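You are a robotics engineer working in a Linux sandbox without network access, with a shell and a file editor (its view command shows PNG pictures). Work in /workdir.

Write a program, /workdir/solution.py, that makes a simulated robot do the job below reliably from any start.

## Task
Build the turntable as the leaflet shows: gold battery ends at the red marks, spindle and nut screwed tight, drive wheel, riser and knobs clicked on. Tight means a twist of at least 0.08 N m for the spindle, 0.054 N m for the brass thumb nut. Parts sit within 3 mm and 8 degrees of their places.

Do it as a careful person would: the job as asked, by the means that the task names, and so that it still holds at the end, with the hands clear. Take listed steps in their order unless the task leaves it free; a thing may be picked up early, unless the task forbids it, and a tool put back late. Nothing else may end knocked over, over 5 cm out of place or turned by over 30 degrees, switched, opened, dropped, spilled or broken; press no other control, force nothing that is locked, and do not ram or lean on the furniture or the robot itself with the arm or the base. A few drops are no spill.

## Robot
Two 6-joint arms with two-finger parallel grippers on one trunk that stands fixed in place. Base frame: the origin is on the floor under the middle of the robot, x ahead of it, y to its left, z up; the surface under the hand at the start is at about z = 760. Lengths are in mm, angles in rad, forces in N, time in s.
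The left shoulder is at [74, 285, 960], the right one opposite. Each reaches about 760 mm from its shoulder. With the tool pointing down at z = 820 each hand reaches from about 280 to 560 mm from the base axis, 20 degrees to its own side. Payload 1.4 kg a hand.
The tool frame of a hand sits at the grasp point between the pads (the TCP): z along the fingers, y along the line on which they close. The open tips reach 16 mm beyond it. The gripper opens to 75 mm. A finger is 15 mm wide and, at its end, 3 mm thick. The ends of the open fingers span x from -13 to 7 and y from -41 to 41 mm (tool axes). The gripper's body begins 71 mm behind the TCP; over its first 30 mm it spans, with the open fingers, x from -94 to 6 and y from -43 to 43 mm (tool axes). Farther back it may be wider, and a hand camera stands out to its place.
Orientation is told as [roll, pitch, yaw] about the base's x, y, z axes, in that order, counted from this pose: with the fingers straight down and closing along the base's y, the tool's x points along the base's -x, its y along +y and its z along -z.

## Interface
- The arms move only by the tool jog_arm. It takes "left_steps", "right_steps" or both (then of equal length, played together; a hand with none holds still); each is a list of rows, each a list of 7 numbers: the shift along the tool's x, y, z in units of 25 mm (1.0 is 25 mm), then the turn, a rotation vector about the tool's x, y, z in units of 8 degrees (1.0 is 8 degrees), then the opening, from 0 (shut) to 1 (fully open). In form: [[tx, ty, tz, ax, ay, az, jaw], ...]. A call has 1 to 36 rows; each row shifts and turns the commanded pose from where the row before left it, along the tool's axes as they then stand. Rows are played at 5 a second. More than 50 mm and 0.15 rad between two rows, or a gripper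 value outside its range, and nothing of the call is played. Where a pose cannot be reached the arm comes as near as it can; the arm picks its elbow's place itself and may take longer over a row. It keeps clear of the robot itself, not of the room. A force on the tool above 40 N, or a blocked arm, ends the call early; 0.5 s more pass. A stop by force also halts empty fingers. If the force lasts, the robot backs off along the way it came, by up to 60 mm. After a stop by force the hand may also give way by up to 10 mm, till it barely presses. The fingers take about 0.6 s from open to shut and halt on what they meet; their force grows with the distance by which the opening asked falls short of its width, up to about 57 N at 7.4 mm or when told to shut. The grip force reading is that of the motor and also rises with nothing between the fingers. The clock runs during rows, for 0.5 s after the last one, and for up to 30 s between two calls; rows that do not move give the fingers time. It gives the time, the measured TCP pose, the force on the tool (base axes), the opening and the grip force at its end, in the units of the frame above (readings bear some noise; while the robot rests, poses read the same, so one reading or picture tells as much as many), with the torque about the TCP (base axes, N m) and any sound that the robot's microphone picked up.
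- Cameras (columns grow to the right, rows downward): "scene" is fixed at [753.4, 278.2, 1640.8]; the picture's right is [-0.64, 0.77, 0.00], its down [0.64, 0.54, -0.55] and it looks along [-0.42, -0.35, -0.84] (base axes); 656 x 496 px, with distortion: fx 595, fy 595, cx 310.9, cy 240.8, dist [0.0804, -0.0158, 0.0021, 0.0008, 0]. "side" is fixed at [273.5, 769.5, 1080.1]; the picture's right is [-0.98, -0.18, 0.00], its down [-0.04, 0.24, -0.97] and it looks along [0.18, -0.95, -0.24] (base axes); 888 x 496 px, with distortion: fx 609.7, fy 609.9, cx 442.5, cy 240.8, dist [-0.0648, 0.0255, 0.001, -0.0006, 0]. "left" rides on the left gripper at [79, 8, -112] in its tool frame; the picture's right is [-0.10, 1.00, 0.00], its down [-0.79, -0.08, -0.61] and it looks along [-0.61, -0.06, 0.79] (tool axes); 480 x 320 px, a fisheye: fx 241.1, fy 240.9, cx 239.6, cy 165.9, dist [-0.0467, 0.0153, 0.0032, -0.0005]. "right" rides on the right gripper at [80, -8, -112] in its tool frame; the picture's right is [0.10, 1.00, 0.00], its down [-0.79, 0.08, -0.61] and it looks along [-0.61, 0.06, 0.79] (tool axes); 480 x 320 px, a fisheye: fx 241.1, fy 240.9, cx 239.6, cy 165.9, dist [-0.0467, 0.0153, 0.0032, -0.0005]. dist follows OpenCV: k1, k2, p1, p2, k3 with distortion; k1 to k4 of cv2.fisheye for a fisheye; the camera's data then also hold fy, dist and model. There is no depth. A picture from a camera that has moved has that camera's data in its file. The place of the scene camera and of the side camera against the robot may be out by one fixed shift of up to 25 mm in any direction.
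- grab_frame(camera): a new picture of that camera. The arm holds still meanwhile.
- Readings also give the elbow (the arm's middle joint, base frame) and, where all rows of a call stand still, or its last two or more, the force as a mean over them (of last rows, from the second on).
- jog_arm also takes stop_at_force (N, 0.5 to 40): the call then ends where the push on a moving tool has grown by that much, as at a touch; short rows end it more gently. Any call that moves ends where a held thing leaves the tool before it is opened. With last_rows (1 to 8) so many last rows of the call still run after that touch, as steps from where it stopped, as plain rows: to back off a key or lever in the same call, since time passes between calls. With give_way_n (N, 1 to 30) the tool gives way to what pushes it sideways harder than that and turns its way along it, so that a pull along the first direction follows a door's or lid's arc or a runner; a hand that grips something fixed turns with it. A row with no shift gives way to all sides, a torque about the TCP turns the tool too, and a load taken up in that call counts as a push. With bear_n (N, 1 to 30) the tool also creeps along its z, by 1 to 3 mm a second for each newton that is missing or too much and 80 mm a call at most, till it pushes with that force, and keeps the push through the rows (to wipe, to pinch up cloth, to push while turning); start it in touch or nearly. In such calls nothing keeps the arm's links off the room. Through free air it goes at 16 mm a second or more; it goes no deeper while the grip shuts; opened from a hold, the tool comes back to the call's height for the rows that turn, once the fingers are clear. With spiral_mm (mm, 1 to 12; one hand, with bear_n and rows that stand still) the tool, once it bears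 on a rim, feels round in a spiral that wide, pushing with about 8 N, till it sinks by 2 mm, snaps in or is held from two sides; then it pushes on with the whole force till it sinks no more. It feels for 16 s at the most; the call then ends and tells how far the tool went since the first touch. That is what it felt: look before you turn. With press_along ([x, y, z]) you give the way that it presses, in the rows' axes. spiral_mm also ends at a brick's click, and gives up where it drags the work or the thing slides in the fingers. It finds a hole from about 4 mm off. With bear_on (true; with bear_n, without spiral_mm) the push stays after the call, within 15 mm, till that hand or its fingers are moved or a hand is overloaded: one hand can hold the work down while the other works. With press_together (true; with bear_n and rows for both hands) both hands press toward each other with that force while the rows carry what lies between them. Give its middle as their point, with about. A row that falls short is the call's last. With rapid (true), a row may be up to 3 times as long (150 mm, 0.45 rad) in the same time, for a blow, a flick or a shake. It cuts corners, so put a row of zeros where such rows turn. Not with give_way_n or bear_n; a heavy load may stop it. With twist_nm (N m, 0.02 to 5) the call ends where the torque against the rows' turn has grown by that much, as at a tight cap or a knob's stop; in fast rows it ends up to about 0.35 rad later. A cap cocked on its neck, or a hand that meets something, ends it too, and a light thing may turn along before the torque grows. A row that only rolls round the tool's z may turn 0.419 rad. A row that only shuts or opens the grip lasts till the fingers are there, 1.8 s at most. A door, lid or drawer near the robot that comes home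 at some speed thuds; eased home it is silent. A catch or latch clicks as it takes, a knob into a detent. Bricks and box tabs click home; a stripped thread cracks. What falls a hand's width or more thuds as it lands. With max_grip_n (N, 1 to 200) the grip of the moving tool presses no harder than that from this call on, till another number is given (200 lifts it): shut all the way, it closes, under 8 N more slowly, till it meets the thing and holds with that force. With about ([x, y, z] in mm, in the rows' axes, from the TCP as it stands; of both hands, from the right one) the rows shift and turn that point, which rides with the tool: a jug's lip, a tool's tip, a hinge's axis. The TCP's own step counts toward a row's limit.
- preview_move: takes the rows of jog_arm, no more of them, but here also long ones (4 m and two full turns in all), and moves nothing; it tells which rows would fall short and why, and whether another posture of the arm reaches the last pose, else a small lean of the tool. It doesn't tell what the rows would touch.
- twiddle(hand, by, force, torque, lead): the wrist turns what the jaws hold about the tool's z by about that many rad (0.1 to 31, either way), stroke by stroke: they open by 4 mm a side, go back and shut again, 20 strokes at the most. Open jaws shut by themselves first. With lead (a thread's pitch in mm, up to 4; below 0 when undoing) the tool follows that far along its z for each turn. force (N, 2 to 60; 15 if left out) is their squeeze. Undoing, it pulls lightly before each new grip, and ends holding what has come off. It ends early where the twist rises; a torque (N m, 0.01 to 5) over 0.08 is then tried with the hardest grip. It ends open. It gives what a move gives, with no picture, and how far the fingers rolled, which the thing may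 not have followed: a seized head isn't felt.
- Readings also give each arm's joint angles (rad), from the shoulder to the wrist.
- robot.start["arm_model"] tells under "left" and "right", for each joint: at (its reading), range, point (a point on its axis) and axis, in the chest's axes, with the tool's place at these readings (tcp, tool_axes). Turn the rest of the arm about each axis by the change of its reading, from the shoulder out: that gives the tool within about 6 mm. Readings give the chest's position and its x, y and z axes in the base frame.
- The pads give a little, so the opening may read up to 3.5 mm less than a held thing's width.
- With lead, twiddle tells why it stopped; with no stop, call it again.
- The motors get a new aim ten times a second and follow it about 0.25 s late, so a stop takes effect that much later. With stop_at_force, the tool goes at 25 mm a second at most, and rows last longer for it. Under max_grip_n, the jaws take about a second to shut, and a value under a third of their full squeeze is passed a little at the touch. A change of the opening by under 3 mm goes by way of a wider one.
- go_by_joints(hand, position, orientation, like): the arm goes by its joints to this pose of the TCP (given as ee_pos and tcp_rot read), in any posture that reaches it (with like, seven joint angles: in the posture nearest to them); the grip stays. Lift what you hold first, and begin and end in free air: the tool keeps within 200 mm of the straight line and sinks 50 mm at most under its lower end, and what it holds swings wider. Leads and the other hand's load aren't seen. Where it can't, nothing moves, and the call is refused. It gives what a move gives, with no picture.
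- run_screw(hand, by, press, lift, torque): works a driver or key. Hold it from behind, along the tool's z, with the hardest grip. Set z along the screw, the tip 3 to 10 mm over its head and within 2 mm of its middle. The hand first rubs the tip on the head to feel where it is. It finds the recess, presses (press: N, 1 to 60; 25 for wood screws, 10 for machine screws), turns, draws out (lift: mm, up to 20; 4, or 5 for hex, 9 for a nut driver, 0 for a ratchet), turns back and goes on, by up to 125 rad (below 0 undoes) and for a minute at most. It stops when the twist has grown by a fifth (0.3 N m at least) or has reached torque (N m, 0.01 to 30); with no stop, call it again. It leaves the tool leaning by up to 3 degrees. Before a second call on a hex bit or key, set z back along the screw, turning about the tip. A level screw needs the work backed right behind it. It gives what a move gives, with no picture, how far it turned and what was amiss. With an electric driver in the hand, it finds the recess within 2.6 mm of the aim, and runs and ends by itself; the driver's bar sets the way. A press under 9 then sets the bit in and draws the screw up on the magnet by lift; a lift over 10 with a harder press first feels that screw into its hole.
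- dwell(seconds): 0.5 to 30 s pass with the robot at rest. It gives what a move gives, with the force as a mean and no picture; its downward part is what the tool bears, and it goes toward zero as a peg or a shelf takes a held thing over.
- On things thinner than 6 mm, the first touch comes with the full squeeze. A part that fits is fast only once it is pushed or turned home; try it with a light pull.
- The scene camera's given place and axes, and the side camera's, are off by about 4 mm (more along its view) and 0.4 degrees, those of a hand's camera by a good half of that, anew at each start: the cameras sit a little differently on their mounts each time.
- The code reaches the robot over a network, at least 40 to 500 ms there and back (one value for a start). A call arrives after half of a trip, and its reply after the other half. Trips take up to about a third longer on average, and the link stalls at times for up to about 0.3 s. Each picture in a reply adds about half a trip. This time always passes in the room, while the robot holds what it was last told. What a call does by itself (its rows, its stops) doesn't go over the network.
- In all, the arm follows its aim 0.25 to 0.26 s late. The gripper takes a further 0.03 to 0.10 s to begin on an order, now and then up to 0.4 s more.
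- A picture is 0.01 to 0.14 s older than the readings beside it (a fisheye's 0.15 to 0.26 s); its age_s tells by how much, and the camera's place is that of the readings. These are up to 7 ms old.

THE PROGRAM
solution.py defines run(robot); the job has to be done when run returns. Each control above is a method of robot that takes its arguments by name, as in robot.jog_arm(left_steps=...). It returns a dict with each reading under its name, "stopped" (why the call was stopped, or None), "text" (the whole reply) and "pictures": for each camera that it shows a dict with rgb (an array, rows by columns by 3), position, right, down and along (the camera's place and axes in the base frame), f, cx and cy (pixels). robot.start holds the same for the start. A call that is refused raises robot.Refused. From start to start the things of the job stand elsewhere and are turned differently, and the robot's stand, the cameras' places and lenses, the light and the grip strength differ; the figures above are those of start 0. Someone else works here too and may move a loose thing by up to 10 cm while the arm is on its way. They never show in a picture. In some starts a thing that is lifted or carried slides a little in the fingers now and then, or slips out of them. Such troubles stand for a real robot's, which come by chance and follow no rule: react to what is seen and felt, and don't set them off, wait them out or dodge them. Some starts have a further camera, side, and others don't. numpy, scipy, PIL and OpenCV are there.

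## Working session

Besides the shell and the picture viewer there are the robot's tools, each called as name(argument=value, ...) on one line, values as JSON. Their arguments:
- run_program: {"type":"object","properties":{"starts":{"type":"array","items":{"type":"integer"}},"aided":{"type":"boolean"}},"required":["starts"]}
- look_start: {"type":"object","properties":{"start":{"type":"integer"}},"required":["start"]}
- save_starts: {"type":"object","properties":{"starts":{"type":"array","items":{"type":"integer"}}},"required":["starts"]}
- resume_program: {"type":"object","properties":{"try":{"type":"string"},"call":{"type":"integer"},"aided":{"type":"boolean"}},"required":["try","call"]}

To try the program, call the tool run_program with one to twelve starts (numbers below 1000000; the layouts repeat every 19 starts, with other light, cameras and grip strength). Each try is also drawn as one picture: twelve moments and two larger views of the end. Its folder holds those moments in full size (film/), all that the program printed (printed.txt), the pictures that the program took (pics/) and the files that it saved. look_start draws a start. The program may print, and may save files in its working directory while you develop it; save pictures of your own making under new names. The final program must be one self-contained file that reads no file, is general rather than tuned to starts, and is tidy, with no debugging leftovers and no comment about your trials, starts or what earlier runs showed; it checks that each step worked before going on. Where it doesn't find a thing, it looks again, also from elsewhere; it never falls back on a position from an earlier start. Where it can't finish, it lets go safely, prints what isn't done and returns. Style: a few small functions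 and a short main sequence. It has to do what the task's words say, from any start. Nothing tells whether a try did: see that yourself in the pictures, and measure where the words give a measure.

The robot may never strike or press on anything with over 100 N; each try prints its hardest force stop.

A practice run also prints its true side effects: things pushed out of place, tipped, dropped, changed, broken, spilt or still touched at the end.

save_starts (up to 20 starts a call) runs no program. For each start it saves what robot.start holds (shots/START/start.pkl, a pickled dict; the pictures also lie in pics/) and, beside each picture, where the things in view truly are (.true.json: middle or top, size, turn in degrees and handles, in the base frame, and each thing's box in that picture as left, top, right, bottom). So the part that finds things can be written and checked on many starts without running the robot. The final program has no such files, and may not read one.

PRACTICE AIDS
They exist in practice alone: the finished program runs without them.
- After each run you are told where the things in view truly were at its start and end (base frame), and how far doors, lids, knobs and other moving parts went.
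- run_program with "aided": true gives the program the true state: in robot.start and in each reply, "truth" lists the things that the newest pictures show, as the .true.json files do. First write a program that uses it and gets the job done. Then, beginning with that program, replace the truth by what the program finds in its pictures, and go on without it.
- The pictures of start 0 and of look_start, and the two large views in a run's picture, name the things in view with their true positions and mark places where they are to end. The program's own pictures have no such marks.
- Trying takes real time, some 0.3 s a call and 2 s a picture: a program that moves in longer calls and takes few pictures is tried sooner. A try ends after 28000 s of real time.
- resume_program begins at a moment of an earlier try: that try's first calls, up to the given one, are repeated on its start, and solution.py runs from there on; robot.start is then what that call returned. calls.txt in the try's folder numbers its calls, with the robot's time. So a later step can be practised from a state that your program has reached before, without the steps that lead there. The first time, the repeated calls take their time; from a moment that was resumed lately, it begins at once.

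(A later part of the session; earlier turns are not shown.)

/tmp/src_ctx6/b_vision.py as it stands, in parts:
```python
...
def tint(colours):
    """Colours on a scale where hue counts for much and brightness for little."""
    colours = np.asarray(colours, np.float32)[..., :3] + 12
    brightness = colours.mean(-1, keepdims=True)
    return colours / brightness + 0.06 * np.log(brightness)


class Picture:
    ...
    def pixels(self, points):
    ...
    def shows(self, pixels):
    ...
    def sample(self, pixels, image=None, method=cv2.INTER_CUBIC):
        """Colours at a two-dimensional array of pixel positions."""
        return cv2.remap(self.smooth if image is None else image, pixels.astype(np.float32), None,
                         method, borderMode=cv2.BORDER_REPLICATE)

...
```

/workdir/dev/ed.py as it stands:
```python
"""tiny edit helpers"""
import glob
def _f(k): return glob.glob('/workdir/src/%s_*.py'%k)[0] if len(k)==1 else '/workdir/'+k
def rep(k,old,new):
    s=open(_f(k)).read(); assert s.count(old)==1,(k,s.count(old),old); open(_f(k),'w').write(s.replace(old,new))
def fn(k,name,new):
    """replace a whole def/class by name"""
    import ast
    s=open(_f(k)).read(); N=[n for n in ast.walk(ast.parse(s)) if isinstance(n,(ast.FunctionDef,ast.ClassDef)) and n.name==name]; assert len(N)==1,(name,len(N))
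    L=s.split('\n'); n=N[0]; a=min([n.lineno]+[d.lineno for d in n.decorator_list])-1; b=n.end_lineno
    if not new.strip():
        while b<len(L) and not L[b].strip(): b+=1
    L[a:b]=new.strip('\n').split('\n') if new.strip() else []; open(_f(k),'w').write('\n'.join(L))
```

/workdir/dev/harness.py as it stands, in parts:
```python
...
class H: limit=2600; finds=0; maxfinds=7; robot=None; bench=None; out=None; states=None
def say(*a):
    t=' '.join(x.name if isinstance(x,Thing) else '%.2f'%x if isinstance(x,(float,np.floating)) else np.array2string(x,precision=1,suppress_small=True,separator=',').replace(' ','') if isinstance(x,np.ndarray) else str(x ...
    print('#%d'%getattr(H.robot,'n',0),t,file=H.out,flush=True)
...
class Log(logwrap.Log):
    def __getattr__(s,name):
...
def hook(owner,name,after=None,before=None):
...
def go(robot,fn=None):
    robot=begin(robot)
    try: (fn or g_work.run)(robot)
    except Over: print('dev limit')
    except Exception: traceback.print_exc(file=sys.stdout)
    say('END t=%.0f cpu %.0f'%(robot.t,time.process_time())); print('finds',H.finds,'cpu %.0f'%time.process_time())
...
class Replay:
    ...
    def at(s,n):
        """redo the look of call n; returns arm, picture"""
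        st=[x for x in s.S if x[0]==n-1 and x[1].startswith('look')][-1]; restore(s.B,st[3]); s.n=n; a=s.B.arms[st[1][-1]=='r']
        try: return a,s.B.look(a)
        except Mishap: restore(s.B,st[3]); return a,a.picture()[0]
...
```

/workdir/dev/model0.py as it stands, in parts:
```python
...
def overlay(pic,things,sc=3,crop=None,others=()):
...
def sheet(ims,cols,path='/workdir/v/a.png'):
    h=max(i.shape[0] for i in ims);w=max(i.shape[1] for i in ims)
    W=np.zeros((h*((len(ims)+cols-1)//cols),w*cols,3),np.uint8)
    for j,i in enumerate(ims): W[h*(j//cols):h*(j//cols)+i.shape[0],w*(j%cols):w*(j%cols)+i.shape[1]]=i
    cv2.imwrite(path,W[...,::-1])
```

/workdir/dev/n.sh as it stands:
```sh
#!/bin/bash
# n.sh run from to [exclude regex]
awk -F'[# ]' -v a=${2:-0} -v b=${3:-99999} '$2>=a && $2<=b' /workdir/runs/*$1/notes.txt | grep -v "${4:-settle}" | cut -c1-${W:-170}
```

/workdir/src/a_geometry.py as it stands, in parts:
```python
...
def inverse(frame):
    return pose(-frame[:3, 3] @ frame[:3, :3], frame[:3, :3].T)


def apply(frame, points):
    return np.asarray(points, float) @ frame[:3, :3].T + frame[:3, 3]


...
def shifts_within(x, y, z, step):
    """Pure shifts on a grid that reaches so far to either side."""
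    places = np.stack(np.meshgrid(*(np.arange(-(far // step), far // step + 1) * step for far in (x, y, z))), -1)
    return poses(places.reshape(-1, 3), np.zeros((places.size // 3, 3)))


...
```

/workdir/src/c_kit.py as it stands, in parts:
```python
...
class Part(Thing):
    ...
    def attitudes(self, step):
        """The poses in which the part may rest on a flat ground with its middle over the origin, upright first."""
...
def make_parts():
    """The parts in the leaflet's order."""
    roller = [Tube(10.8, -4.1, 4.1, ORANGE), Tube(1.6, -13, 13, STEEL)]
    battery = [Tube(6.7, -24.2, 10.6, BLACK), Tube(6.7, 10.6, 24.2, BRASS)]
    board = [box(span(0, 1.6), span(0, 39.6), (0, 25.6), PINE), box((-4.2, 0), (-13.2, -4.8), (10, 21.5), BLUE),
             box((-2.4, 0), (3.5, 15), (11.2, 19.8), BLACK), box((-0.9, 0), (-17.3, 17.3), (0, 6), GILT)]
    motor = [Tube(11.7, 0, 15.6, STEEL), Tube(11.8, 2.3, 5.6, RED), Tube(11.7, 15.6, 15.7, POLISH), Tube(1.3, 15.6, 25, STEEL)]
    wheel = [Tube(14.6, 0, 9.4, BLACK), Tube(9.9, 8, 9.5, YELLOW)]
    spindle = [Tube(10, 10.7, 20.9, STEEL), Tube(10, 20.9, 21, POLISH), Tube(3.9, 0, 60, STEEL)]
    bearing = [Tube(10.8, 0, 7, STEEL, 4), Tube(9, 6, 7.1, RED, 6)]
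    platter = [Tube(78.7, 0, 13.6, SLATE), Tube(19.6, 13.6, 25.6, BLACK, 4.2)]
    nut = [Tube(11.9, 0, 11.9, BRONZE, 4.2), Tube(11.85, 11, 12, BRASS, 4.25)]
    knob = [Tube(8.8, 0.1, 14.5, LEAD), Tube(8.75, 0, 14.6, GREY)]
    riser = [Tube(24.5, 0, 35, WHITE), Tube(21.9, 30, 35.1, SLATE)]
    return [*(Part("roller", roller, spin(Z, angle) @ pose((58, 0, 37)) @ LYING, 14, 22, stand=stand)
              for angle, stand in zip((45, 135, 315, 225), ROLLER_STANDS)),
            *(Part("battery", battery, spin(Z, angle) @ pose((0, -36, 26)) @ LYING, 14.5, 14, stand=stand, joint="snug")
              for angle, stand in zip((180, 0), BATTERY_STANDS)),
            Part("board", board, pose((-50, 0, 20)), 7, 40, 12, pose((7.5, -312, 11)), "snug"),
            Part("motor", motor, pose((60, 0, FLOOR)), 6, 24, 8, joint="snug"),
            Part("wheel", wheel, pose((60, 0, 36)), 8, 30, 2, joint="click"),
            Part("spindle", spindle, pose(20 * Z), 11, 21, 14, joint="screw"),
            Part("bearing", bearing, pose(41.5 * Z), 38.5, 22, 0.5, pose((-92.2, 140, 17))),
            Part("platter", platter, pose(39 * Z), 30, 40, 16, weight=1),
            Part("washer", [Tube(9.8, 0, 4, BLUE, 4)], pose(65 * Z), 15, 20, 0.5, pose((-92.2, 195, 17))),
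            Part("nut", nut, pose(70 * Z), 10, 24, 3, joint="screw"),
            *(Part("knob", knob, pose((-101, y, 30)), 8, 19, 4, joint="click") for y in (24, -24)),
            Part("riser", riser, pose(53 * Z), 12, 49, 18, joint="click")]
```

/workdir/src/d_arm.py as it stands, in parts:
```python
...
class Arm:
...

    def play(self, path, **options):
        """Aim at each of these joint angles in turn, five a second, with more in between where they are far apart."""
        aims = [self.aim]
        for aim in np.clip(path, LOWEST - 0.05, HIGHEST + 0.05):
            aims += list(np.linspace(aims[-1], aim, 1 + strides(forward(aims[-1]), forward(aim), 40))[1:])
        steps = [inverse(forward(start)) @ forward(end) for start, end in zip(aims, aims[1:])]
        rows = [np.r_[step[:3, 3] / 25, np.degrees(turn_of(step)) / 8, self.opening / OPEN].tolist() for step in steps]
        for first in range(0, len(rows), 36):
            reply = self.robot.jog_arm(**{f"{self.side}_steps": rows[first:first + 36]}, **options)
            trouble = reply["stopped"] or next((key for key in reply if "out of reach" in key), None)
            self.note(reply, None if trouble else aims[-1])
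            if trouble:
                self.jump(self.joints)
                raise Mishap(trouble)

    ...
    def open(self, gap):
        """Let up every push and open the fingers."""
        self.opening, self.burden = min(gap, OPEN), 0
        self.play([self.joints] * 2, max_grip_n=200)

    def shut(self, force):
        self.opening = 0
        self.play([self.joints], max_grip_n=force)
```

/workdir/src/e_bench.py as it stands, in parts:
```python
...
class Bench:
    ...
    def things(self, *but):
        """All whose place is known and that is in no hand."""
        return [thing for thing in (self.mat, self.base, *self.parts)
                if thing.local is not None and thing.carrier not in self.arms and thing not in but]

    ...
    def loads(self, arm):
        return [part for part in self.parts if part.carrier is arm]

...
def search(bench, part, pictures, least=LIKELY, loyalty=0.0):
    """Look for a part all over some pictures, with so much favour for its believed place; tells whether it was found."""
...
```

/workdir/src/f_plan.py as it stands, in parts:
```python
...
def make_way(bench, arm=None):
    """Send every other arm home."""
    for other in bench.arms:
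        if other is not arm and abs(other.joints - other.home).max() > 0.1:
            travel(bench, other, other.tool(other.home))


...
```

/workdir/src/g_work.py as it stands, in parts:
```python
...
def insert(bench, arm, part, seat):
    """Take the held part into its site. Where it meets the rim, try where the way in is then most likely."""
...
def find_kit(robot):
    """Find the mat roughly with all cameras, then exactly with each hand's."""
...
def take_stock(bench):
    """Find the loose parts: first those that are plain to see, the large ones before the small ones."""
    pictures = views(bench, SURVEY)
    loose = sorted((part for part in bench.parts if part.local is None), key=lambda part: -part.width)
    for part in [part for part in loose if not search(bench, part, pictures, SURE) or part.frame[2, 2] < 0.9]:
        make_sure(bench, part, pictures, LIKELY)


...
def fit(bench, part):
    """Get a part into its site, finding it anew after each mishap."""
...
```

run_program(starts=[52,55,51,64])

```text
start 52: the program ran to its end; ended at 1458 s after 768 calls; force stops 0; side effects: none; picture: runs/023_start52/film.png
truly, at the start (base frame, mm): roller middle [582.0, 8.0, 783.0], turned -90.0 degrees; roller middle [582.0, -48.0, 783.0], turned -90.0 degrees; roller middle [582.0, -104.0, 783.0], turned -90.0 degrees; roller middle [582.0, -160.0, 783.0], turned -90.0 degrees; battery middle [428.0, 9.0, 779.0], turned -90.0 degrees; battery middle [428.0, -43.0, 779.0], turned -90.0 degrees; circuit board middle [506.0, -162.0, 784.0], turned -90.0 degrees; motor middle [331.0, -239.0, 772.0], turned 78.0 degrees; ball bearing middle [408.0, 290.0, 780.0], turned -90.0 degrees; turntable platter middle [530.0, 360.0,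 782.0], turned -90.0 degrees; spacer washer middle [408.0, 345.0, 779.0], turned -90.0 degrees; drive wheel middle [493.0, -21.0, 774.0], turned -83.0 degrees; spindle middle [476.0, -102.0, 799.0], turned -94.0 degrees; brass thumb nut middle [343.0, 235.0, 766.0], turned -176.0 degrees; display riser middle [346.0, 486.0, 777.0], turned -40.0 degrees; control knob middle [354.0, -89.0, 767.0], turned 72.0 degrees
truly, at the end (base frame, mm): roller middle [557.0, 191.0, 797.0], turned -45.0 degrees; roller middle [475.0, 191.0, 797.0], turned 45.0 degrees; roller middle [557.0, 109.0, 797.0], turned -135.0 degrees; roller middle [475.0, 109.0, 797.0], turned -45.0 degrees; battery middle [516.0, 186.0, 786.0], turned 90.0 degrees; battery middle [516.0, 114.0, 786.0], turned -90.0 degrees; circuit board middle [464.0, 150.0, 793.0], turned -90.0 degrees; motor middle [576.0, 150.0, 791.0], turned 108.0 degrees; ball bearing middle [516.0, 150.0, 805.0], turned -134.0 degrees; turntable platter middle [516.0, 150.0, 812.0], turned -120.0 degrees; spacer washer middle [516.0, 150.0, 827.0], turned -43.0 degrees; drive wheel middle [576.0, 150.0, 801.0], turned -63.0 degrees; spindle middle [516.0, 150.0, 810.0], turned -63.0 degrees; brass thumb nut middle [516.0, 150.0, 836.0], turned -106.0 degrees; display riser middle [516.0, 150.0, 831.0], turned -19.0 degrees; control knob middle [415.0, 174.0, 797.0], turned 122.0 degrees
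The turntable is built.
finds 2 cpu 106

start 55: the program ran to its end; ended at 1235 s after 692 calls; force stops 0; side effects: none; picture: runs/023_start55/film.png
truly, at the start (base frame, mm): roller middle [482.0, 58.0, 783.0], turned -90.0 degrees; roller middle [482.0, 2.0, 783.0], turned -90.0 degrees; roller middle [482.0, -54.0, 783.0], turned -90.0 degrees; roller middle [482.0, -110.0, 783.0], turned -90.0 degrees; battery middle [328.0, 59.0, 779.0], turned -90.0 degrees; battery middle [328.0, 7.0, 779.0], turned -90.0 degrees; circuit board middle [406.0, -112.0, 784.0], turned -90.0 degrees; motor middle [233.0, -223.0, 772.0], turned -17.0 degrees; ball bearing middle [308.0, 340.0, 780.0], turned -90.0 degrees; turntable platter middle [430.0, 410.0, 782.0], turned -90.0 degrees; spacer washer middle [308.0, 395.0, 779.0], turned -90.0 degrees; drive wheel middle [409.0, -10.0, 774.0], turned 170.0 degrees; spindle middle [367.0, -89.0, 799.0], turned -177.0 degrees; brass thumb nut middle [241.0, 339.0, 766.0], turned -52.0 degrees; display riser middle [277.0, 563.0, 782.0], turned -49.0 degrees; control knob middle [283.0, -36.0, 776.0], turned 116.0 degrees
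truly, at the end (base frame, mm): roller middle [458.0, 241.0, 797.0], turned -45.0 degrees; roller middle [376.0, 241.0, 797.0], turned -135.0 degrees; roller middle [458.0, 159.0, 797.0], turned -135.0 degrees; roller middle [376.0, 159.0, 797.0], turned -45.0 degrees; battery middle [416.0, 236.0, 786.0], turned 90.0 degrees; battery middle [416.0, 164.0, 786.0], turned -90.0 degrees; circuit board middle [364.0, 200.0, 793.0], turned -90.0 degrees; motor middle [476.0, 200.0, 791.0], turned 72.0 degrees; ball bearing middle [417.0, 200.0, 805.0], turned -34.0 degrees; turntable platter middle [417.0, 200.0, 812.0], turned -120.0 degrees; spacer washer middle [417.0, 200.0, 827.0], turned -45.0 degrees; drive wheel middle [476.0, 200.0, 801.0], turned -170.0 degrees; spindle middle [417.0, 200.0, 810.0], turned -156.0 degrees; brass thumb nut middle [417.0, 200.0, 836.0], turned 2.0 degrees; display riser middle [417.0, 200.0, 831.0], turned -166.0 degrees; control knob middle [316.0, 224.0, 797.0], turned -3.0 degrees
The turntable is built.
finds 2 cpu 101

start 51: the program ran to its end; ended at 857 s after 514 calls; force stops 0; side effects: none; picture: runs/023_start51/film.png
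truly, at the start (base frame, mm): roller middle [432.0, 8.0, 783.0], turned -90.0 degrees; roller middle [432.0, -48.0, 783.0], turned -90.0 degrees; roller middle [432.0, -104.0, 783.0], turned -90.0 degrees; roller middle [432.0, -160.0, 783.0], turned -90.0 degrees; battery middle [278.0, 9.0, 779.0], turned -90.0 degrees; battery middle [278.0, -43.0, 779.0], turned -90.0 degrees; circuit board middle [356.0, -162.0, 784.0], turned -90.0 degrees; motor middle [218.0, 178.0, 772.0], turned 84.0 degrees; ball bearing middle [258.0, 290.0, 780.0], turned -90.0 degrees; turntable platter middle [392.0, 438.0, 782.0], turned 172.0 degrees; spacer washer middle [258.0, 345.0, 779.0], turned -90.0 degrees; drive wheel middle [358.0, -47.0, 774.0], turned -90.0 degrees; spindle middle [388.0, -89.0, 799.0], turned -146.0 degrees; brass thumb nut middle [210.0, 428.0, 766.0], turned 133.0 degrees; display riser middle [231.0, 560.0, 777.0], turned -62.0 degrees; control knob middle [216.0, -68.0, 767.0], turned 125.0 degrees
truly, at the end (base frame, mm): roller middle [407.0, 191.0, 797.0], turned -45.0 degrees; roller middle [325.0, 192.0, 797.0], turned -135.0 degrees; roller middle [408.0, 110.0, 797.0], turned -135.0 degrees; roller middle [326.0, 109.0, 797.0], turned -45.0 degrees; battery middle [366.0, 186.0, 786.0], turned 90.0 degrees; battery middle [367.0, 114.0, 786.0], turned -90.0 degrees; circuit board middle [314.0, 150.0, 793.0], turned -90.0 degrees; motor middle [427.0, 151.0, 791.0], turned 145.0 degrees; ball bearing middle [258.0, 290.0, 780.0], turned -90.0 degrees; turntable platter middle [392.0, 438.0, 782.0], turned 172.0 degrees; spacer washer middle [258.0, 345.0, 779.0], turned -90.0 degrees; drive wheel middle [427.0, 151.0, 801.0], turned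 -50.0 degrees; spindle middle [366.0, 151.0, 811.0], turned -108.0 degrees; brass thumb nut middle [210.0, 428.0, 766.0], turned 133.0 degrees; display riser middle [231.0, 560.0, 777.0], turned -62.0 degrees; control knob middle [216.0, -68.0, 767.0], turned 125.0 degrees
dev limit
finds 8 cpu 109

start 64: the program ran to its end; ended at 1287 s after 825 calls; force stops 0; side effects: none; picture: runs/023_start64/film.png
truly, at the start (base frame, mm): roller middle [482.0, 8.0, 783.0], turned -90.0 degrees; roller middle [482.0, -48.0, 783.0], turned -90.0 degrees; roller middle [482.0, -104.0, 783.0], turned -90.0 degrees; roller middle [482.0, -160.0, 783.0], turned -90.0 degrees; battery middle [328.0, 9.0, 779.0], turned -90.0 degrees; battery middle [328.0, -43.0, 779.0], turned -90.0 degrees; circuit board middle [406.0, -162.0, 784.0], turned -90.0 degrees; motor middle [327.0, -146.0, 781.0], turned 89.0 degrees; ball bearing middle [308.0, 290.0, 780.0], turned -90.0 degrees; turntable platter middle [430.0, 360.0, 782.0], turned -90.0 degrees; spacer washer middle [308.0, 345.0, 779.0], turned -90.0 degrees; drive wheel middle [410.0, -21.0, 774.0], turned -170.0 degrees; spindle middle [434.0, -57.0, 777.0], turned 142.0 degrees; brass thumb nut middle [258.0, 211.0, 766.0], turned -19.0 degrees; display riser middle [224.0, 410.0, 777.0], turned -71.0 degrees; control knob middle [371.0, -90.0, 776.0], turned -1.0 degrees
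truly, at the end (base frame, mm): roller middle [457.0, 192.0, 797.0], turned -45.0 degrees; roller middle [376.0, 191.0, 797.0], turned -135.0 degrees; roller middle [458.0, 110.0, 797.0], turned -135.0 degrees; roller middle [375.0, 109.0, 797.0], turned -44.0 degrees; battery middle [416.0, 186.0, 786.0], turned 90.0 degrees; battery middle [416.0, 115.0, 786.0], turned -90.0 degrees; circuit board middle [365.0, 150.0, 793.0], turned -90.0 degrees; motor middle [477.0, 150.0, 791.0], turned 129.0 degrees; ball bearing middle [416.0, 151.0, 805.0], turned -30.0 degrees; turntable platter middle [416.0, 151.0, 812.0], turned -130.0 degrees; spacer washer middle [416.0, 150.0, 827.0], turned 149.0 degrees; drive wheel middle [477.0, 150.0, 801.0], turned -151.0 degrees; spindle middle [417.0, 150.0, 810.0], turned 121.0 degrees; brass thumb nut middle [417.0, 150.0, 843.0], turned -108.0 degrees; display riser middle [224.0, 410.0, 777.0], turned -71.0 degrees; control knob middle [371.0, -90.0, 776.0], turned -1.0 degrees
dev limit
finds 8 cpu 164
```

```bash
cd /workdir; for r in 52 55; do echo == $r; grep "FIND\|MISHAP\|SLID\|  !\|REFUSED\|NOSPOT" runs/023_start$r/notes.txt | cut -c1-130; done; echo == 51; n=$(grep "PLAN spindle" runs/023_start51/notes.txt | head -1 | tr -d '#' | cut -d' ' -f1); W=130 dev/n.sh 023_start51 $n 9999 'settle\|look \|inhand\|  press\|  spot\|  rub\|PRESSED' | head -90
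```

```text
== 52
#323   ! heard: snap
#400   MISHAP in screw the fingers missed it
#402 FIND spindle t=731
#451   ! stopped in row 8 (left hand): the torque grew by the amount asked
#586   MISHAP in screw the fingers missed it
#588 FIND nut t=1093
#661   ! stopped in row 22 (left hand): the torque grew by the amount asked
#699   ! heard: snap
#731   ! heard: snap
#759   ! heard: snap
== 55
#283   ! heard: snap
#373   ! stopped in row 3 (left hand): the torque grew by the amount asked
#507   MISHAP in screw the fingers missed it
#509 FIND nut t=911
#547   MISHAP in screw the fingers missed it
#549 FIND nut t=990
#589   ! stopped in row 22 (left hand): the torque grew by the amount asked
#617   ! heard: snap
#631   SLID 0.82 1.05 69 [0.1,-0.4,1.4,-2.6,-0.9,0.] 18.20
#639   ! heard: snap
#683   ! heard: snap
== 51
#272   seated wheel 1.30 [0.3,0.3,0.3]
#272 PLAN spindle 9 left (-5, -150) base (-5, -110) t=407
#280   shut 20.90 16.40 [-0.6,-0.8,0.2,-0.1,0.,-0.1]
#290 DIP spindle 0 [0.,0.] [0.3,1.1,-3.6]
#292 swing 170 -30 7.42
#293 STROKE 0.08 -29.69 [0.5,0.2,-0.2] [0.4,0.2,0.8,0.5,-1.6,-0.7]
#297   shut 24.80 0.10 [-1.2,0.,0.1,0.1,-0.1,0.1]
#297   MISHAP in screw the fingers missed it
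#299 FIND spindle t=447
#303 SEARCH spindle 2 0.86 [16.,0.1,58.] tilt 0 ENTERED cpu 1.0
#307 SEARCH spindle 2 0.86 [16.2,-0.1,54.] tilt 0 ENTERED cpu 0.7
#307 PLAN spindle 9 left (-5, -110) base (-5, -110) t=458
#314   shut 18.50 20.50 [-1.5,0.2,-0.1,0.2,0.1,0.]
#317 swing 170 -30 3.81
#318 STROKE 0.16 -29.60 [-0.4,-1.4,-3.7] [0.4,-0.5,1.,0.7,-1.1,-0.8]
#323   shut 24.10 0.10 [-0.8,-1.,-0.4,-0.1,0.,-0.1]
#323   MISHAP in screw the fingers missed it
#325 FIND spindle t=486
#329 SEARCH spindle 2 0.91 [16.6,-0.3,54.] tilt 0 ENTERED cpu 0.6
#333 SEARCH spindle 2 0.85 [16.2,0.5,58.] tilt 0 ENTERED cpu 0.8
#333 PLAN spindle 9 left (-5, -110) base (-5, -110) t=498
#338   shut 21.60 2.90 [-1.,0.2,-0.5,0.2,0.3,-0.]
#341 swing 170 -30 8.06
#342 STROKE 0.25 -29.90 [0.7,-0.3,0.3] [0.3,0.2,1.1,0.2,-1.5,-0.4]
#346   shut 19.60 15.00 [2.,0.3,0.1,-0.1,-0.4,0.2]
#347 STROKE 0.80 -29.69 [-1.8,-0.9,-1.5] [0.4,-0.,0.8,0.3,-0.9,-0.7]
#351   shut 20.30 21.20 [1.1,-0.8,0.2,-0.2,-0.2,0.3]
#352 STROKE 1.36 -29.98 [0.,0.7,-0.9] [0.3,0.2,0.5,0.8,-1.6,-0.3]
#356   shut 20.90 21.20 [0.6,0.4,0.6,-0.3,-0.4,0.6]
#357 STROKE 1.91 -29.72 [-0.2,0.3,-1.2] [0.3,-0.,0.8,0.5,-1.3,-0.5]
#361   shut 20.50 0.00 [-1.8,-1.6,0.1,0.,0.1,-0.2]
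#362 STROKE 2.47 -29.89 [-0.8,-0.3,-0.7] [0.3,0.2,0.6,0.6,-1.2,-0.4]
#366   shut 25.40 0.20 [-0.9,0.8,-0.7,0.,0.2,0.1]
#366   MISHAP in screw the fingers missed it
#368 FIND spindle t=594
#372 SEARCH spindle 2 0.95 [16.4,0.5,54.] tilt 0 ENTERED cpu 0.9
#376 SEARCH spindle 2 1.02 [16.3,0.4,54.] tilt 0 ENTERED cpu 1.0
#376 PLAN spindle 9 left (5, -20) base (5, -20) t=606
#387   shut 18.20 20.50 [0.5,0.8,-0.,-0.2,-0.,0.2]
#390 swing 100 -100 3.88
#391 STROKE 2.75 -100.06 [-0.5,-1.1,-0.4] [-0.2,0.,1.,0.4,-0.5,-0.4]
#395   shut 21.20 1.70 [-0.7,-0.1,-0.1,0.,0.1,-0.1]
#396 STROKE 3.30 -99.93 [-0.4,-0.1,-1.] [-0.2,-0.2,1.1,0.4,-0.8,-0.5]
#400   shut 25.40 0.10 [-0.3,-0.1,-0.3,-0.1,0.2,0.]
#400   MISHAP in screw the fingers missed it
#402 FIND spindle t=659
#406 SEARCH spindle 2 0.91 [17.,1.,49.] tilt 0 ENTERED cpu 0.9
#410 SEARCH spindle 2 0.98 [16.1,0.5,54.] tilt 0 ENTERED cpu 1.5
#410 PLAN spindle 9 left (5, -20) base (5, -20) t=669
#414   shut 20.30 0.10 [-0.3,0.2,-0.2,0.,0.1,0.1]
#417 swing 100 -100 4.00
#418 STROKE 3.58 -99.91 [1.1,0.2,0.4] [-0.4,-0.1,1.5,0.,-0.9,-0.4]
#423   shut 25.40 0.10 [-0.5,-0.6,-0.2,-0.1,0.1,0.]
#423   MISHAP in screw the fingers missed it
#425 FIND spindle t=700
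#429 SEARCH spindle 2 1.04 [16.7,0.8,50.] tilt 0 ENTERED cpu 0.7
#433 SEARCH spindle 2 0.83 [16.3,1.2,54.] tilt 0 ENTERED cpu 0.7
#433 PLAN spindle 9 left (-10, -110) base (-10, -110) t=711
#440   shut 18.40 20.90 [-0.7,1.6,0.4,0.,0.2,0.4]
#443 swing 160 -40 3.93
#444 STROKE 3.69 -40.07 [-0.,-1.7,1.] [0.5,0.5,0.8,0.9,-1.6,-0.5]
#449   shut 20.50 21.00 [0.2,-1.5,-0.1,-0.2,-0.1,-0.1]
#450 STROKE 4.24 -39.63 [-0.8,-0.4,-1.5] [0.6,-0.4,1.2,0.5,-1.9,-0.9]
#454   shut 20.90 20.90 [-0.2,0.2,-0.2,-0.2,-0.,0.1]
#455 STROKE 4.80 -39.86 [-0.5,-0.3,-2.] [0.2,-0.4,1.3,0.3,-1.2,-0.3]
#463   shut 24.70 0.00 [-0.1,-1.5,0.4,-0.,-0.1,-0.3]
#463   MISHAP in screw the fingers missed it
#465 FIND spindle t=779
#469 SEARCH spindle 2 0.99 [16.4,0.7,49.] tilt 0 ENTERED cpu 1.2
#473 SEARCH spindle 2 0.88 [16.2,0.9,49.] tilt 0 ENTERED cpu 0.8
#473 PLAN spindle 9 left (-10, -110) base (-10, -110) t=792
#479   shut 20.30 21.00 [0.4,0.4,-0.,-0.1,-0.1,-0.]
#482 swing 150 -30 -1.17
#483 STROKE 4.88 -29.66 [-1.,-1.4,-2.7] [0.5,-0.3,1.,0.5,-1.5,-0.8]
#489   shut 25.20 0.10 [0.4,1.,-0.,-0.2,0.,0.2]
#489   MISHAP in screw the fingers missed it
#491 FIND spindle t=820
#495 SEARCH spindle 2 0.86 [16.2,0.8,49.] tilt 0 ENTERED cpu 1.4
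#499 SEARCH spindle 2 0.93 [16.3,1.1,49.] tilt 0 ENTERED cpu 0.9
#499 PLAN spindle 9 left (-10, -110) base (-10, -110) t=831
#503   shut 20.00 26.70 [1.4,1.6,-0.4,-0.,-0.2,0.4]
#506 swing 150 -40 -0.72
#507 STROKE 4.99 -40.19 [-0.8,-2.,-2.2] [0.4,-0.2,1.,0.8,-1.2,-0.3]
#512   shut 24.80 0.10 [-1.2,-1.,-0.3,0.1,0.1,-0.3]
#512   MISHAP in screw the fingers missed it
#514 FIND spindle t=856
#514 END t=856 cpu 109
```

```bash
cd /workdir; python - <<'EOF'
import re,glob,numpy as np
for pat in('021','022','023'):
    D=[]
    for f in glob.glob('runs/%s*/notes.txt'%pat):
        for l in open(f):
            m=re.search(r'shut (\S+) (\S+) \[(.*)\]',l)
            if m: D.append([float(x) for x in m[3].split(',')][:3])
    D=np.array(D); print(pat,len(D),D.mean(0).round(2),D.std(0).round(2),np.sort(D[:,2])[:5],np.sort(D[:,2])[-3:])
EOF
echo == 64;  grep "FIND\|MISHAP\|SLID\|  !\|REFUSED\|NOSPOT\|PLAN" runs/023_start64/notes.txt | cut -c1-130
```

```text
021 258 [ 0.19 -0.23 -0.07] [0.89 1.1  1.18] [-4.2 -3.8 -3.3 -3.3 -3.3] [3.  3.8 3.9]
022 137 [-0.    0.07 -0.36] [0.9  0.86 2.05] [-7.5 -6.3 -6.  -5.8 -5.5] [5.  5.4 6. ]
023 167 [-0.07  0.04 -0.15] [0.83 1.08 0.59] [-3.4 -3.  -1.9 -1.5 -1.5] [0.7 0.9 1.4]
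== 64
#38 PLAN roller 0 left (14, 0) base (10, 45) t=79
#62 PLAN roller 1 left (18, 0) base (15, -45) t=114
#89 PLAN roller 2 right (11, 0) base (21, -45) t=144
#110 PLAN roller 3 right (20, 0) base (20, 45) t=173
#136 PLAN battery 4 left (0, 0) mat (0, -135) t=202
#152 PLAN battery 4 left (0, 45) base (0, 0) t=235
#176 PLAN battery 5 left (5, 0) base (5, 0) t=266
#204 PLAN board 6 right (30, 0) base (30, 0) t=296
#246 PLAN motor 7 left (20, -60) base (20, -20) t=350
#269 PLAN wheel 8 left (10, -40) base (10, -20) t=387
#287   ! heard: snap
#291 PLAN spindle 9 right (5, 57) mat (6, 135) t=413
#310 PLAN spindle 9 right (-39, 135) base (60, 0) t=453
#333 PLAN spindle 9 left (-5, -110) base (-5, -110) t=488
#352   MISHAP in screw the fingers missed it
#354 FIND spindle t=524
#394 PLAN spindle 9 left (-5, -110) base (-5, -110) t=591
#428   MISHAP in screw the fingers missed it
#430 FIND spindle t=645
#438 PLAN spindle 9 left (5, -100) base (5, -100) t=657
#481   MISHAP in screw the fingers missed it
#483 FIND spindle t=764
#523 PLAN spindle 9 left (-5, -110) base (-5, -110) t=830
#559   MISHAP in screw the fingers missed it
#561 FIND spindle t=898
#569 PLAN spindle 9 left (5, -100) base (5, -100) t=913
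#587   MISHAP in screw the fingers missed it
#589 FIND spindle t=943
#597 PLAN spindle 9 left (-5, -110) base (-5, -110) t=956
#622   MISHAP in screw the fingers missed it
#624 FIND spindle t=1002
#632 PLAN spindle 9 left (-5, -110) base (-5, -110) t=1015
#664   MISHAP in screw the fingers missed it
#666 FIND spindle t=1080
#674 PLAN spindle 9 left (-5, -110) base (-5, -110) t=1090
#691   ! stopped in row 4 (left hand): the torque grew by the amount asked
#705 PLAN bearing 10 left (0, 0) base (0, 60) t=1132
#744 PLAN platter 11 left (0, -70) base (0, -110) t=1176
#766 PLAN washer 12 left (0, 10) base (0, -110) t=1204
#794 PLAN nut 13 left (-5, -20) base (-5, 70) t=1240
#823   MISHAP in screw the fingers missed it
#825 FIND nut t=1287
```

```bash
cd /workdir/dev; python - <<'EOF'
from ed import *
rep('d','''    def play(self, path, **options):
        """Aim at each of these joint angles in turn, five a second, with more in between where they are far apart."""''','''    def play(self, path, then_shut=False, **options):
        """Aim at each of these joint angles in turn, five a second, with more in between where they are far apart."""''')
rep('d','''        for first in range(0, len(rows), 36):''','''        if then_shut:
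            self.opening, rows = 0, [*rows, [0] * 7]
        for first in range(0, len(rows), 36):''')
fn('d','shut','''
    def shut(self, force):
        self.play([self.joints], then_shut=True, max_grip_n=force)
''')
EOF
cat >> harness.py <<'EOF'
def startno(): return int(os.getcwd().split('start')[-1].split('_')[0])
def with_drops(robot,drops,parts=range(17)):
    """the job, with these parts let fall once on their way"""
    rng=np.random.default_rng(startno()); drops=set(drops); H.drop=None; jog=robot.__getattr__('jog_arm')
    def pre(B,a,F):
        for p in B.loads(a):
            if B.parts.index(p) in drops: drops.discard(B.parts.index(p)); H.drop=p
    hook(f_plan,'travel',None,pre)
    def jog_arm(**k):
        if not H.drop: return jog(**k)
        key=[x for x in k if 'steps' in x][0]; rows=k[key]; i=int(rng.integers(0,len(rows))); rows=(rows+[[0]*7]*3)[:i+3]
        rows[i:]=[r[:6]+[(H.drop.width+4)/75] for r in rows[i:]]; p,H.drop=H.drop,None
        jog(**{key:rows},max_grip_n=200); r=dict(jog(**{key:[[0]*7]})); r['stopped']='dev drop'
        say('DROP',p,i,len(k[key]),np.array(r[key.split('_')[0]+'_ee_pos'])); return r
    robot.jog_arm=jog_arm
    B=find_kit(robot); take_stock(B); H.maxfinds=4
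    for i in parts:
        H.finds=0
        try: fit(B,B.parts[i])
        except (Mishap,Over) as m:
            say('GAVE UP',B.parts[i],m); print('gave up',i); H.finds=0; p=B.parts[i]; p.carrier=None
            if i in(9,11): break
    make_way(B)
EOF
cat > ../solution.py <<'EOF'
import sys; sys.path.insert(0,'/workdir/dev')
from harness import *
def run(robot):
    if startno()<1000: go(robot)
    else: H.limit=2700; go(robot,lambda r:with_drops(r,range(17)))
EOF
python -c "import harness"; sed -n 1,30p logwrap.py; python -c "print([ (n,n%19) for n in (1007,1008,1009,1010)])"
```

```text
import pickle, time, numpy as np
STD=set({'stopped','text','t','truth','pictures','chest position','chest axes','taken'}|{h+k for h in('left','right') for k in('_ee_pos','_tcp_rot','_wrist_force','_wrist_torque','_finger_gap','_finger_force','_joint angles','_elbow','_mean force'," joints allow a turn about the tool's z of")})|{'stops so far'}
class Log:
    def __init__(s,robot,verbose=True):
        s._r=robot; s.start=robot.start; s.Refused=robot.Refused; s.n=0; s.verbose=verbose
        s.f=open('log.pkl','wb'); pickle.dump(('start',{},robot.start),s.f); s.f.flush()
    def __getattr__(s,name):
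        fn=getattr(s._r,name)
        def call(**k):
            s.n+=1
            r=fn(**k)
            pickle.dump((name,k,r),s.f); s.f.flush()
            ex={a:b for a,b in r.items() if a not in STD}
            if s.verbose and (ex or r['stopped']): print('   #%d %s'%(s.n,name),r['stopped'],ex)
            return r
        return call
def load(path):
    out=[]
    with open(path+'/log.pkl','rb') as f:
        while True:
            try: out.append(pickle.load(f))
            except EOFError: return out
[(1007, 0), (1008, 1), (1009, 2), (1010, 3)]
```

```bash
cd /workdir; grep -l "SEARCH board" runs/*/notes.txt; grep "SEARCH board\|FIND board\|MISHAP" runs/018_start54/notes.txt | cut -c1-120 | head -20
```

```text
runs/018_start54/notes.txt
#466   MISHAP in insert it does not go in
#471 FIND board t=528
#475 SEARCH board 2 NONE 0.53 cpu 2.4
#485 SEARCH board 6 NONE 0.65 cpu 2.9
#509 SEARCH board 17 NONE 0.45 cpu 5.9
#509   MISHAP in find it cannot be found
#509 FIND board t=605
#533 SEARCH board 11 NONE 0.35 cpu 4.2
#533   MISHAP in find it cannot be found
#533   MISHAP in fit the board: it cannot be found
```

```bash
cd /workdir/dev; cat > t84.py <<'EOF'
from harness import *
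run='018_start54'
R=Replay(run); H.out=open(os.devnull,'w'); B=R.B
ns=[x[0]+1 for x in R.S if x[1].startswith('look') and 471<=x[0]<509]
print(ns,len(R.L))
P=[R.at(n)[1] for n in ns]; H.out=sys.stdout
part=B.parts[6]; print(len(part.attitudes(360)),[ (round(float(np.degrees(np.arctan2(a[2,0],a[2,2]))))) for a in part.attitudes(360)])
for Q in (P[:2],P[:6],P[6:]): search(B,part,Q,0.2)
search(B,part,P[:6],0.2)
ims=[]
for p in P[:6]:
    c=apply(part.frame,part.middle); half=50; u=np.clip(p.pixels(c).round().astype(int),half,(480-half,320-half))
    ims.append(overlay(p,[part],4,(u[0]-half,u[1]-half,u[0]+half,u[1]+half),B.things()))
sheet(ims,3)
EOF
python t84.py
```

```text
[473, 475, 478, 480, 483, 485, 488, 490, 492, 494, 496, 498, 500, 503, 505, 507, 509] 535
3 [0, -90, 90]
#509 SEARCH board 2 0.57 [-105.4,-89.5,13.2] tilt 90  cpu 3.1
#509 SEARCH board 6 0.67 [-104.3,-89.7,9.8] tilt 90  cpu 3.8
#509 SEARCH board 11 0.66 [-106.6,-88.7,8.4] tilt 113  cpu 5.7
#509 SEARCH board 6 0.67 [-104.3,-89.7,9.8] tilt 90  cpu 3.7
```

View /workdir/v/a.png

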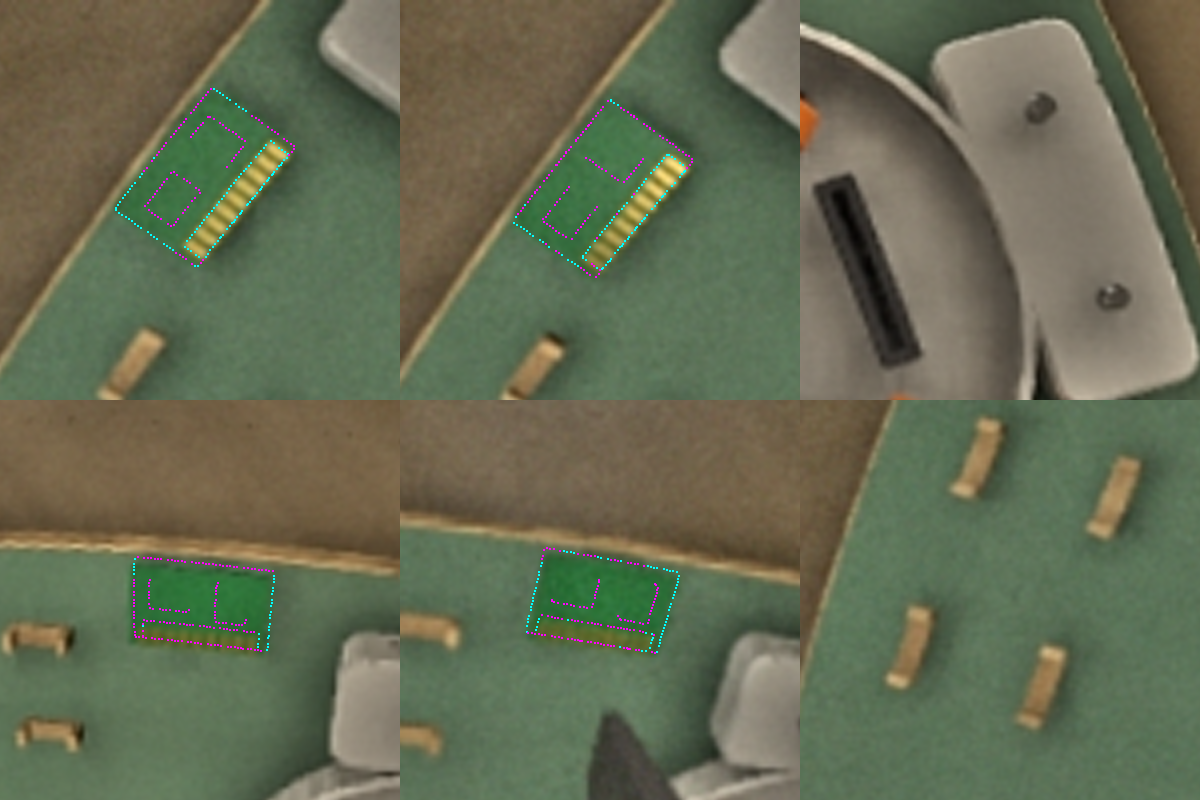

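```bash
cd /workdir/dev; python - <<'EOF'
from ed import *
rep('c','box((-0.9, 0), (-17.3, 17.3), (0, 6), GILT)','box((-0.9, 0.9), (-17.3, 17.3), (0, 5.5), GILT)')
EOF
cat >> t84.py <<'EOF'
print(inverse(B.mat.frame)@part.frame)
for p in P[:6]:
    for pt in((0.9,0,16),(0.9,0,3),(0,35,10)):
        u=p.pixels(apply(part.frame,np.add(pt,shifts_within(0,6,1,1)[:,:3,3])))
        if p.shows(u).all(): print(p.sample(u[None],p.rgb)[0].mean(0).round(),p.sample(u[None],p.tints)[0].mean(0).round(2),end=' | ')
    print()
print(tint(PINE),tint(GILT),tint(GREEN))
EOF
python t84.py
```

```text
[473, 475, 478, 480, 483, 485, 488, 490, 492, 494, 496, 498, 500, 503, 505, 507, 509] 535
3 [0, -90, 90]
#509 SEARCH board 2 0.92 [-104.9,-89.7,13.2] tilt 90  cpu 2.4
#509 SEARCH board 6 1.04 [-104.8,-89.8,13.2] tilt 90  cpu 3.8
#509 SEARCH board 11 0.51 [-104.9,-90.1,13.2] tilt 90  cpu 5.8
#509 SEARCH board 6 1.04 [-104.8,-89.8,13.2] tilt 90  cpu 4.1
[[  0.     0.03  -1.   -92.  ]
 [  0.     1.     0.03 -90.17]
 [  1.    -0.     0.    13.2 ]
 [  0.     0.     0.     1.  ]]
[ 63. 114.  68.] [1.03 1.57 1.17] | [164. 152.  74.] [1.48 1.43 0.94] | [75. 93. 72.] [1.17 1.38 1.24] | 
[ 66. 117.  72.] [1.04 1.55 1.19] | [164. 152.  75.] [1.48 1.43 0.94] | [75. 93. 72.] [1.17 1.39 1.24] | 

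[ 47. 119.  58.] [0.91 1.71 1.13] | [ 92. 104.  43.] [1.33 1.51 0.93] | [81. 99. 75.] [1.18 1.39 1.24] | 
[ 46. 117.  59.] [0.92 1.7  1.13] | [ 94. 106.  45.] [1.34 1.5  0.92] | [75. 94. 73.] [1.17 1.39 1.24] | 

[0.94 1.65 1.15] [1.41 1.48 0.88] [1.17 1.41 1.25]
```

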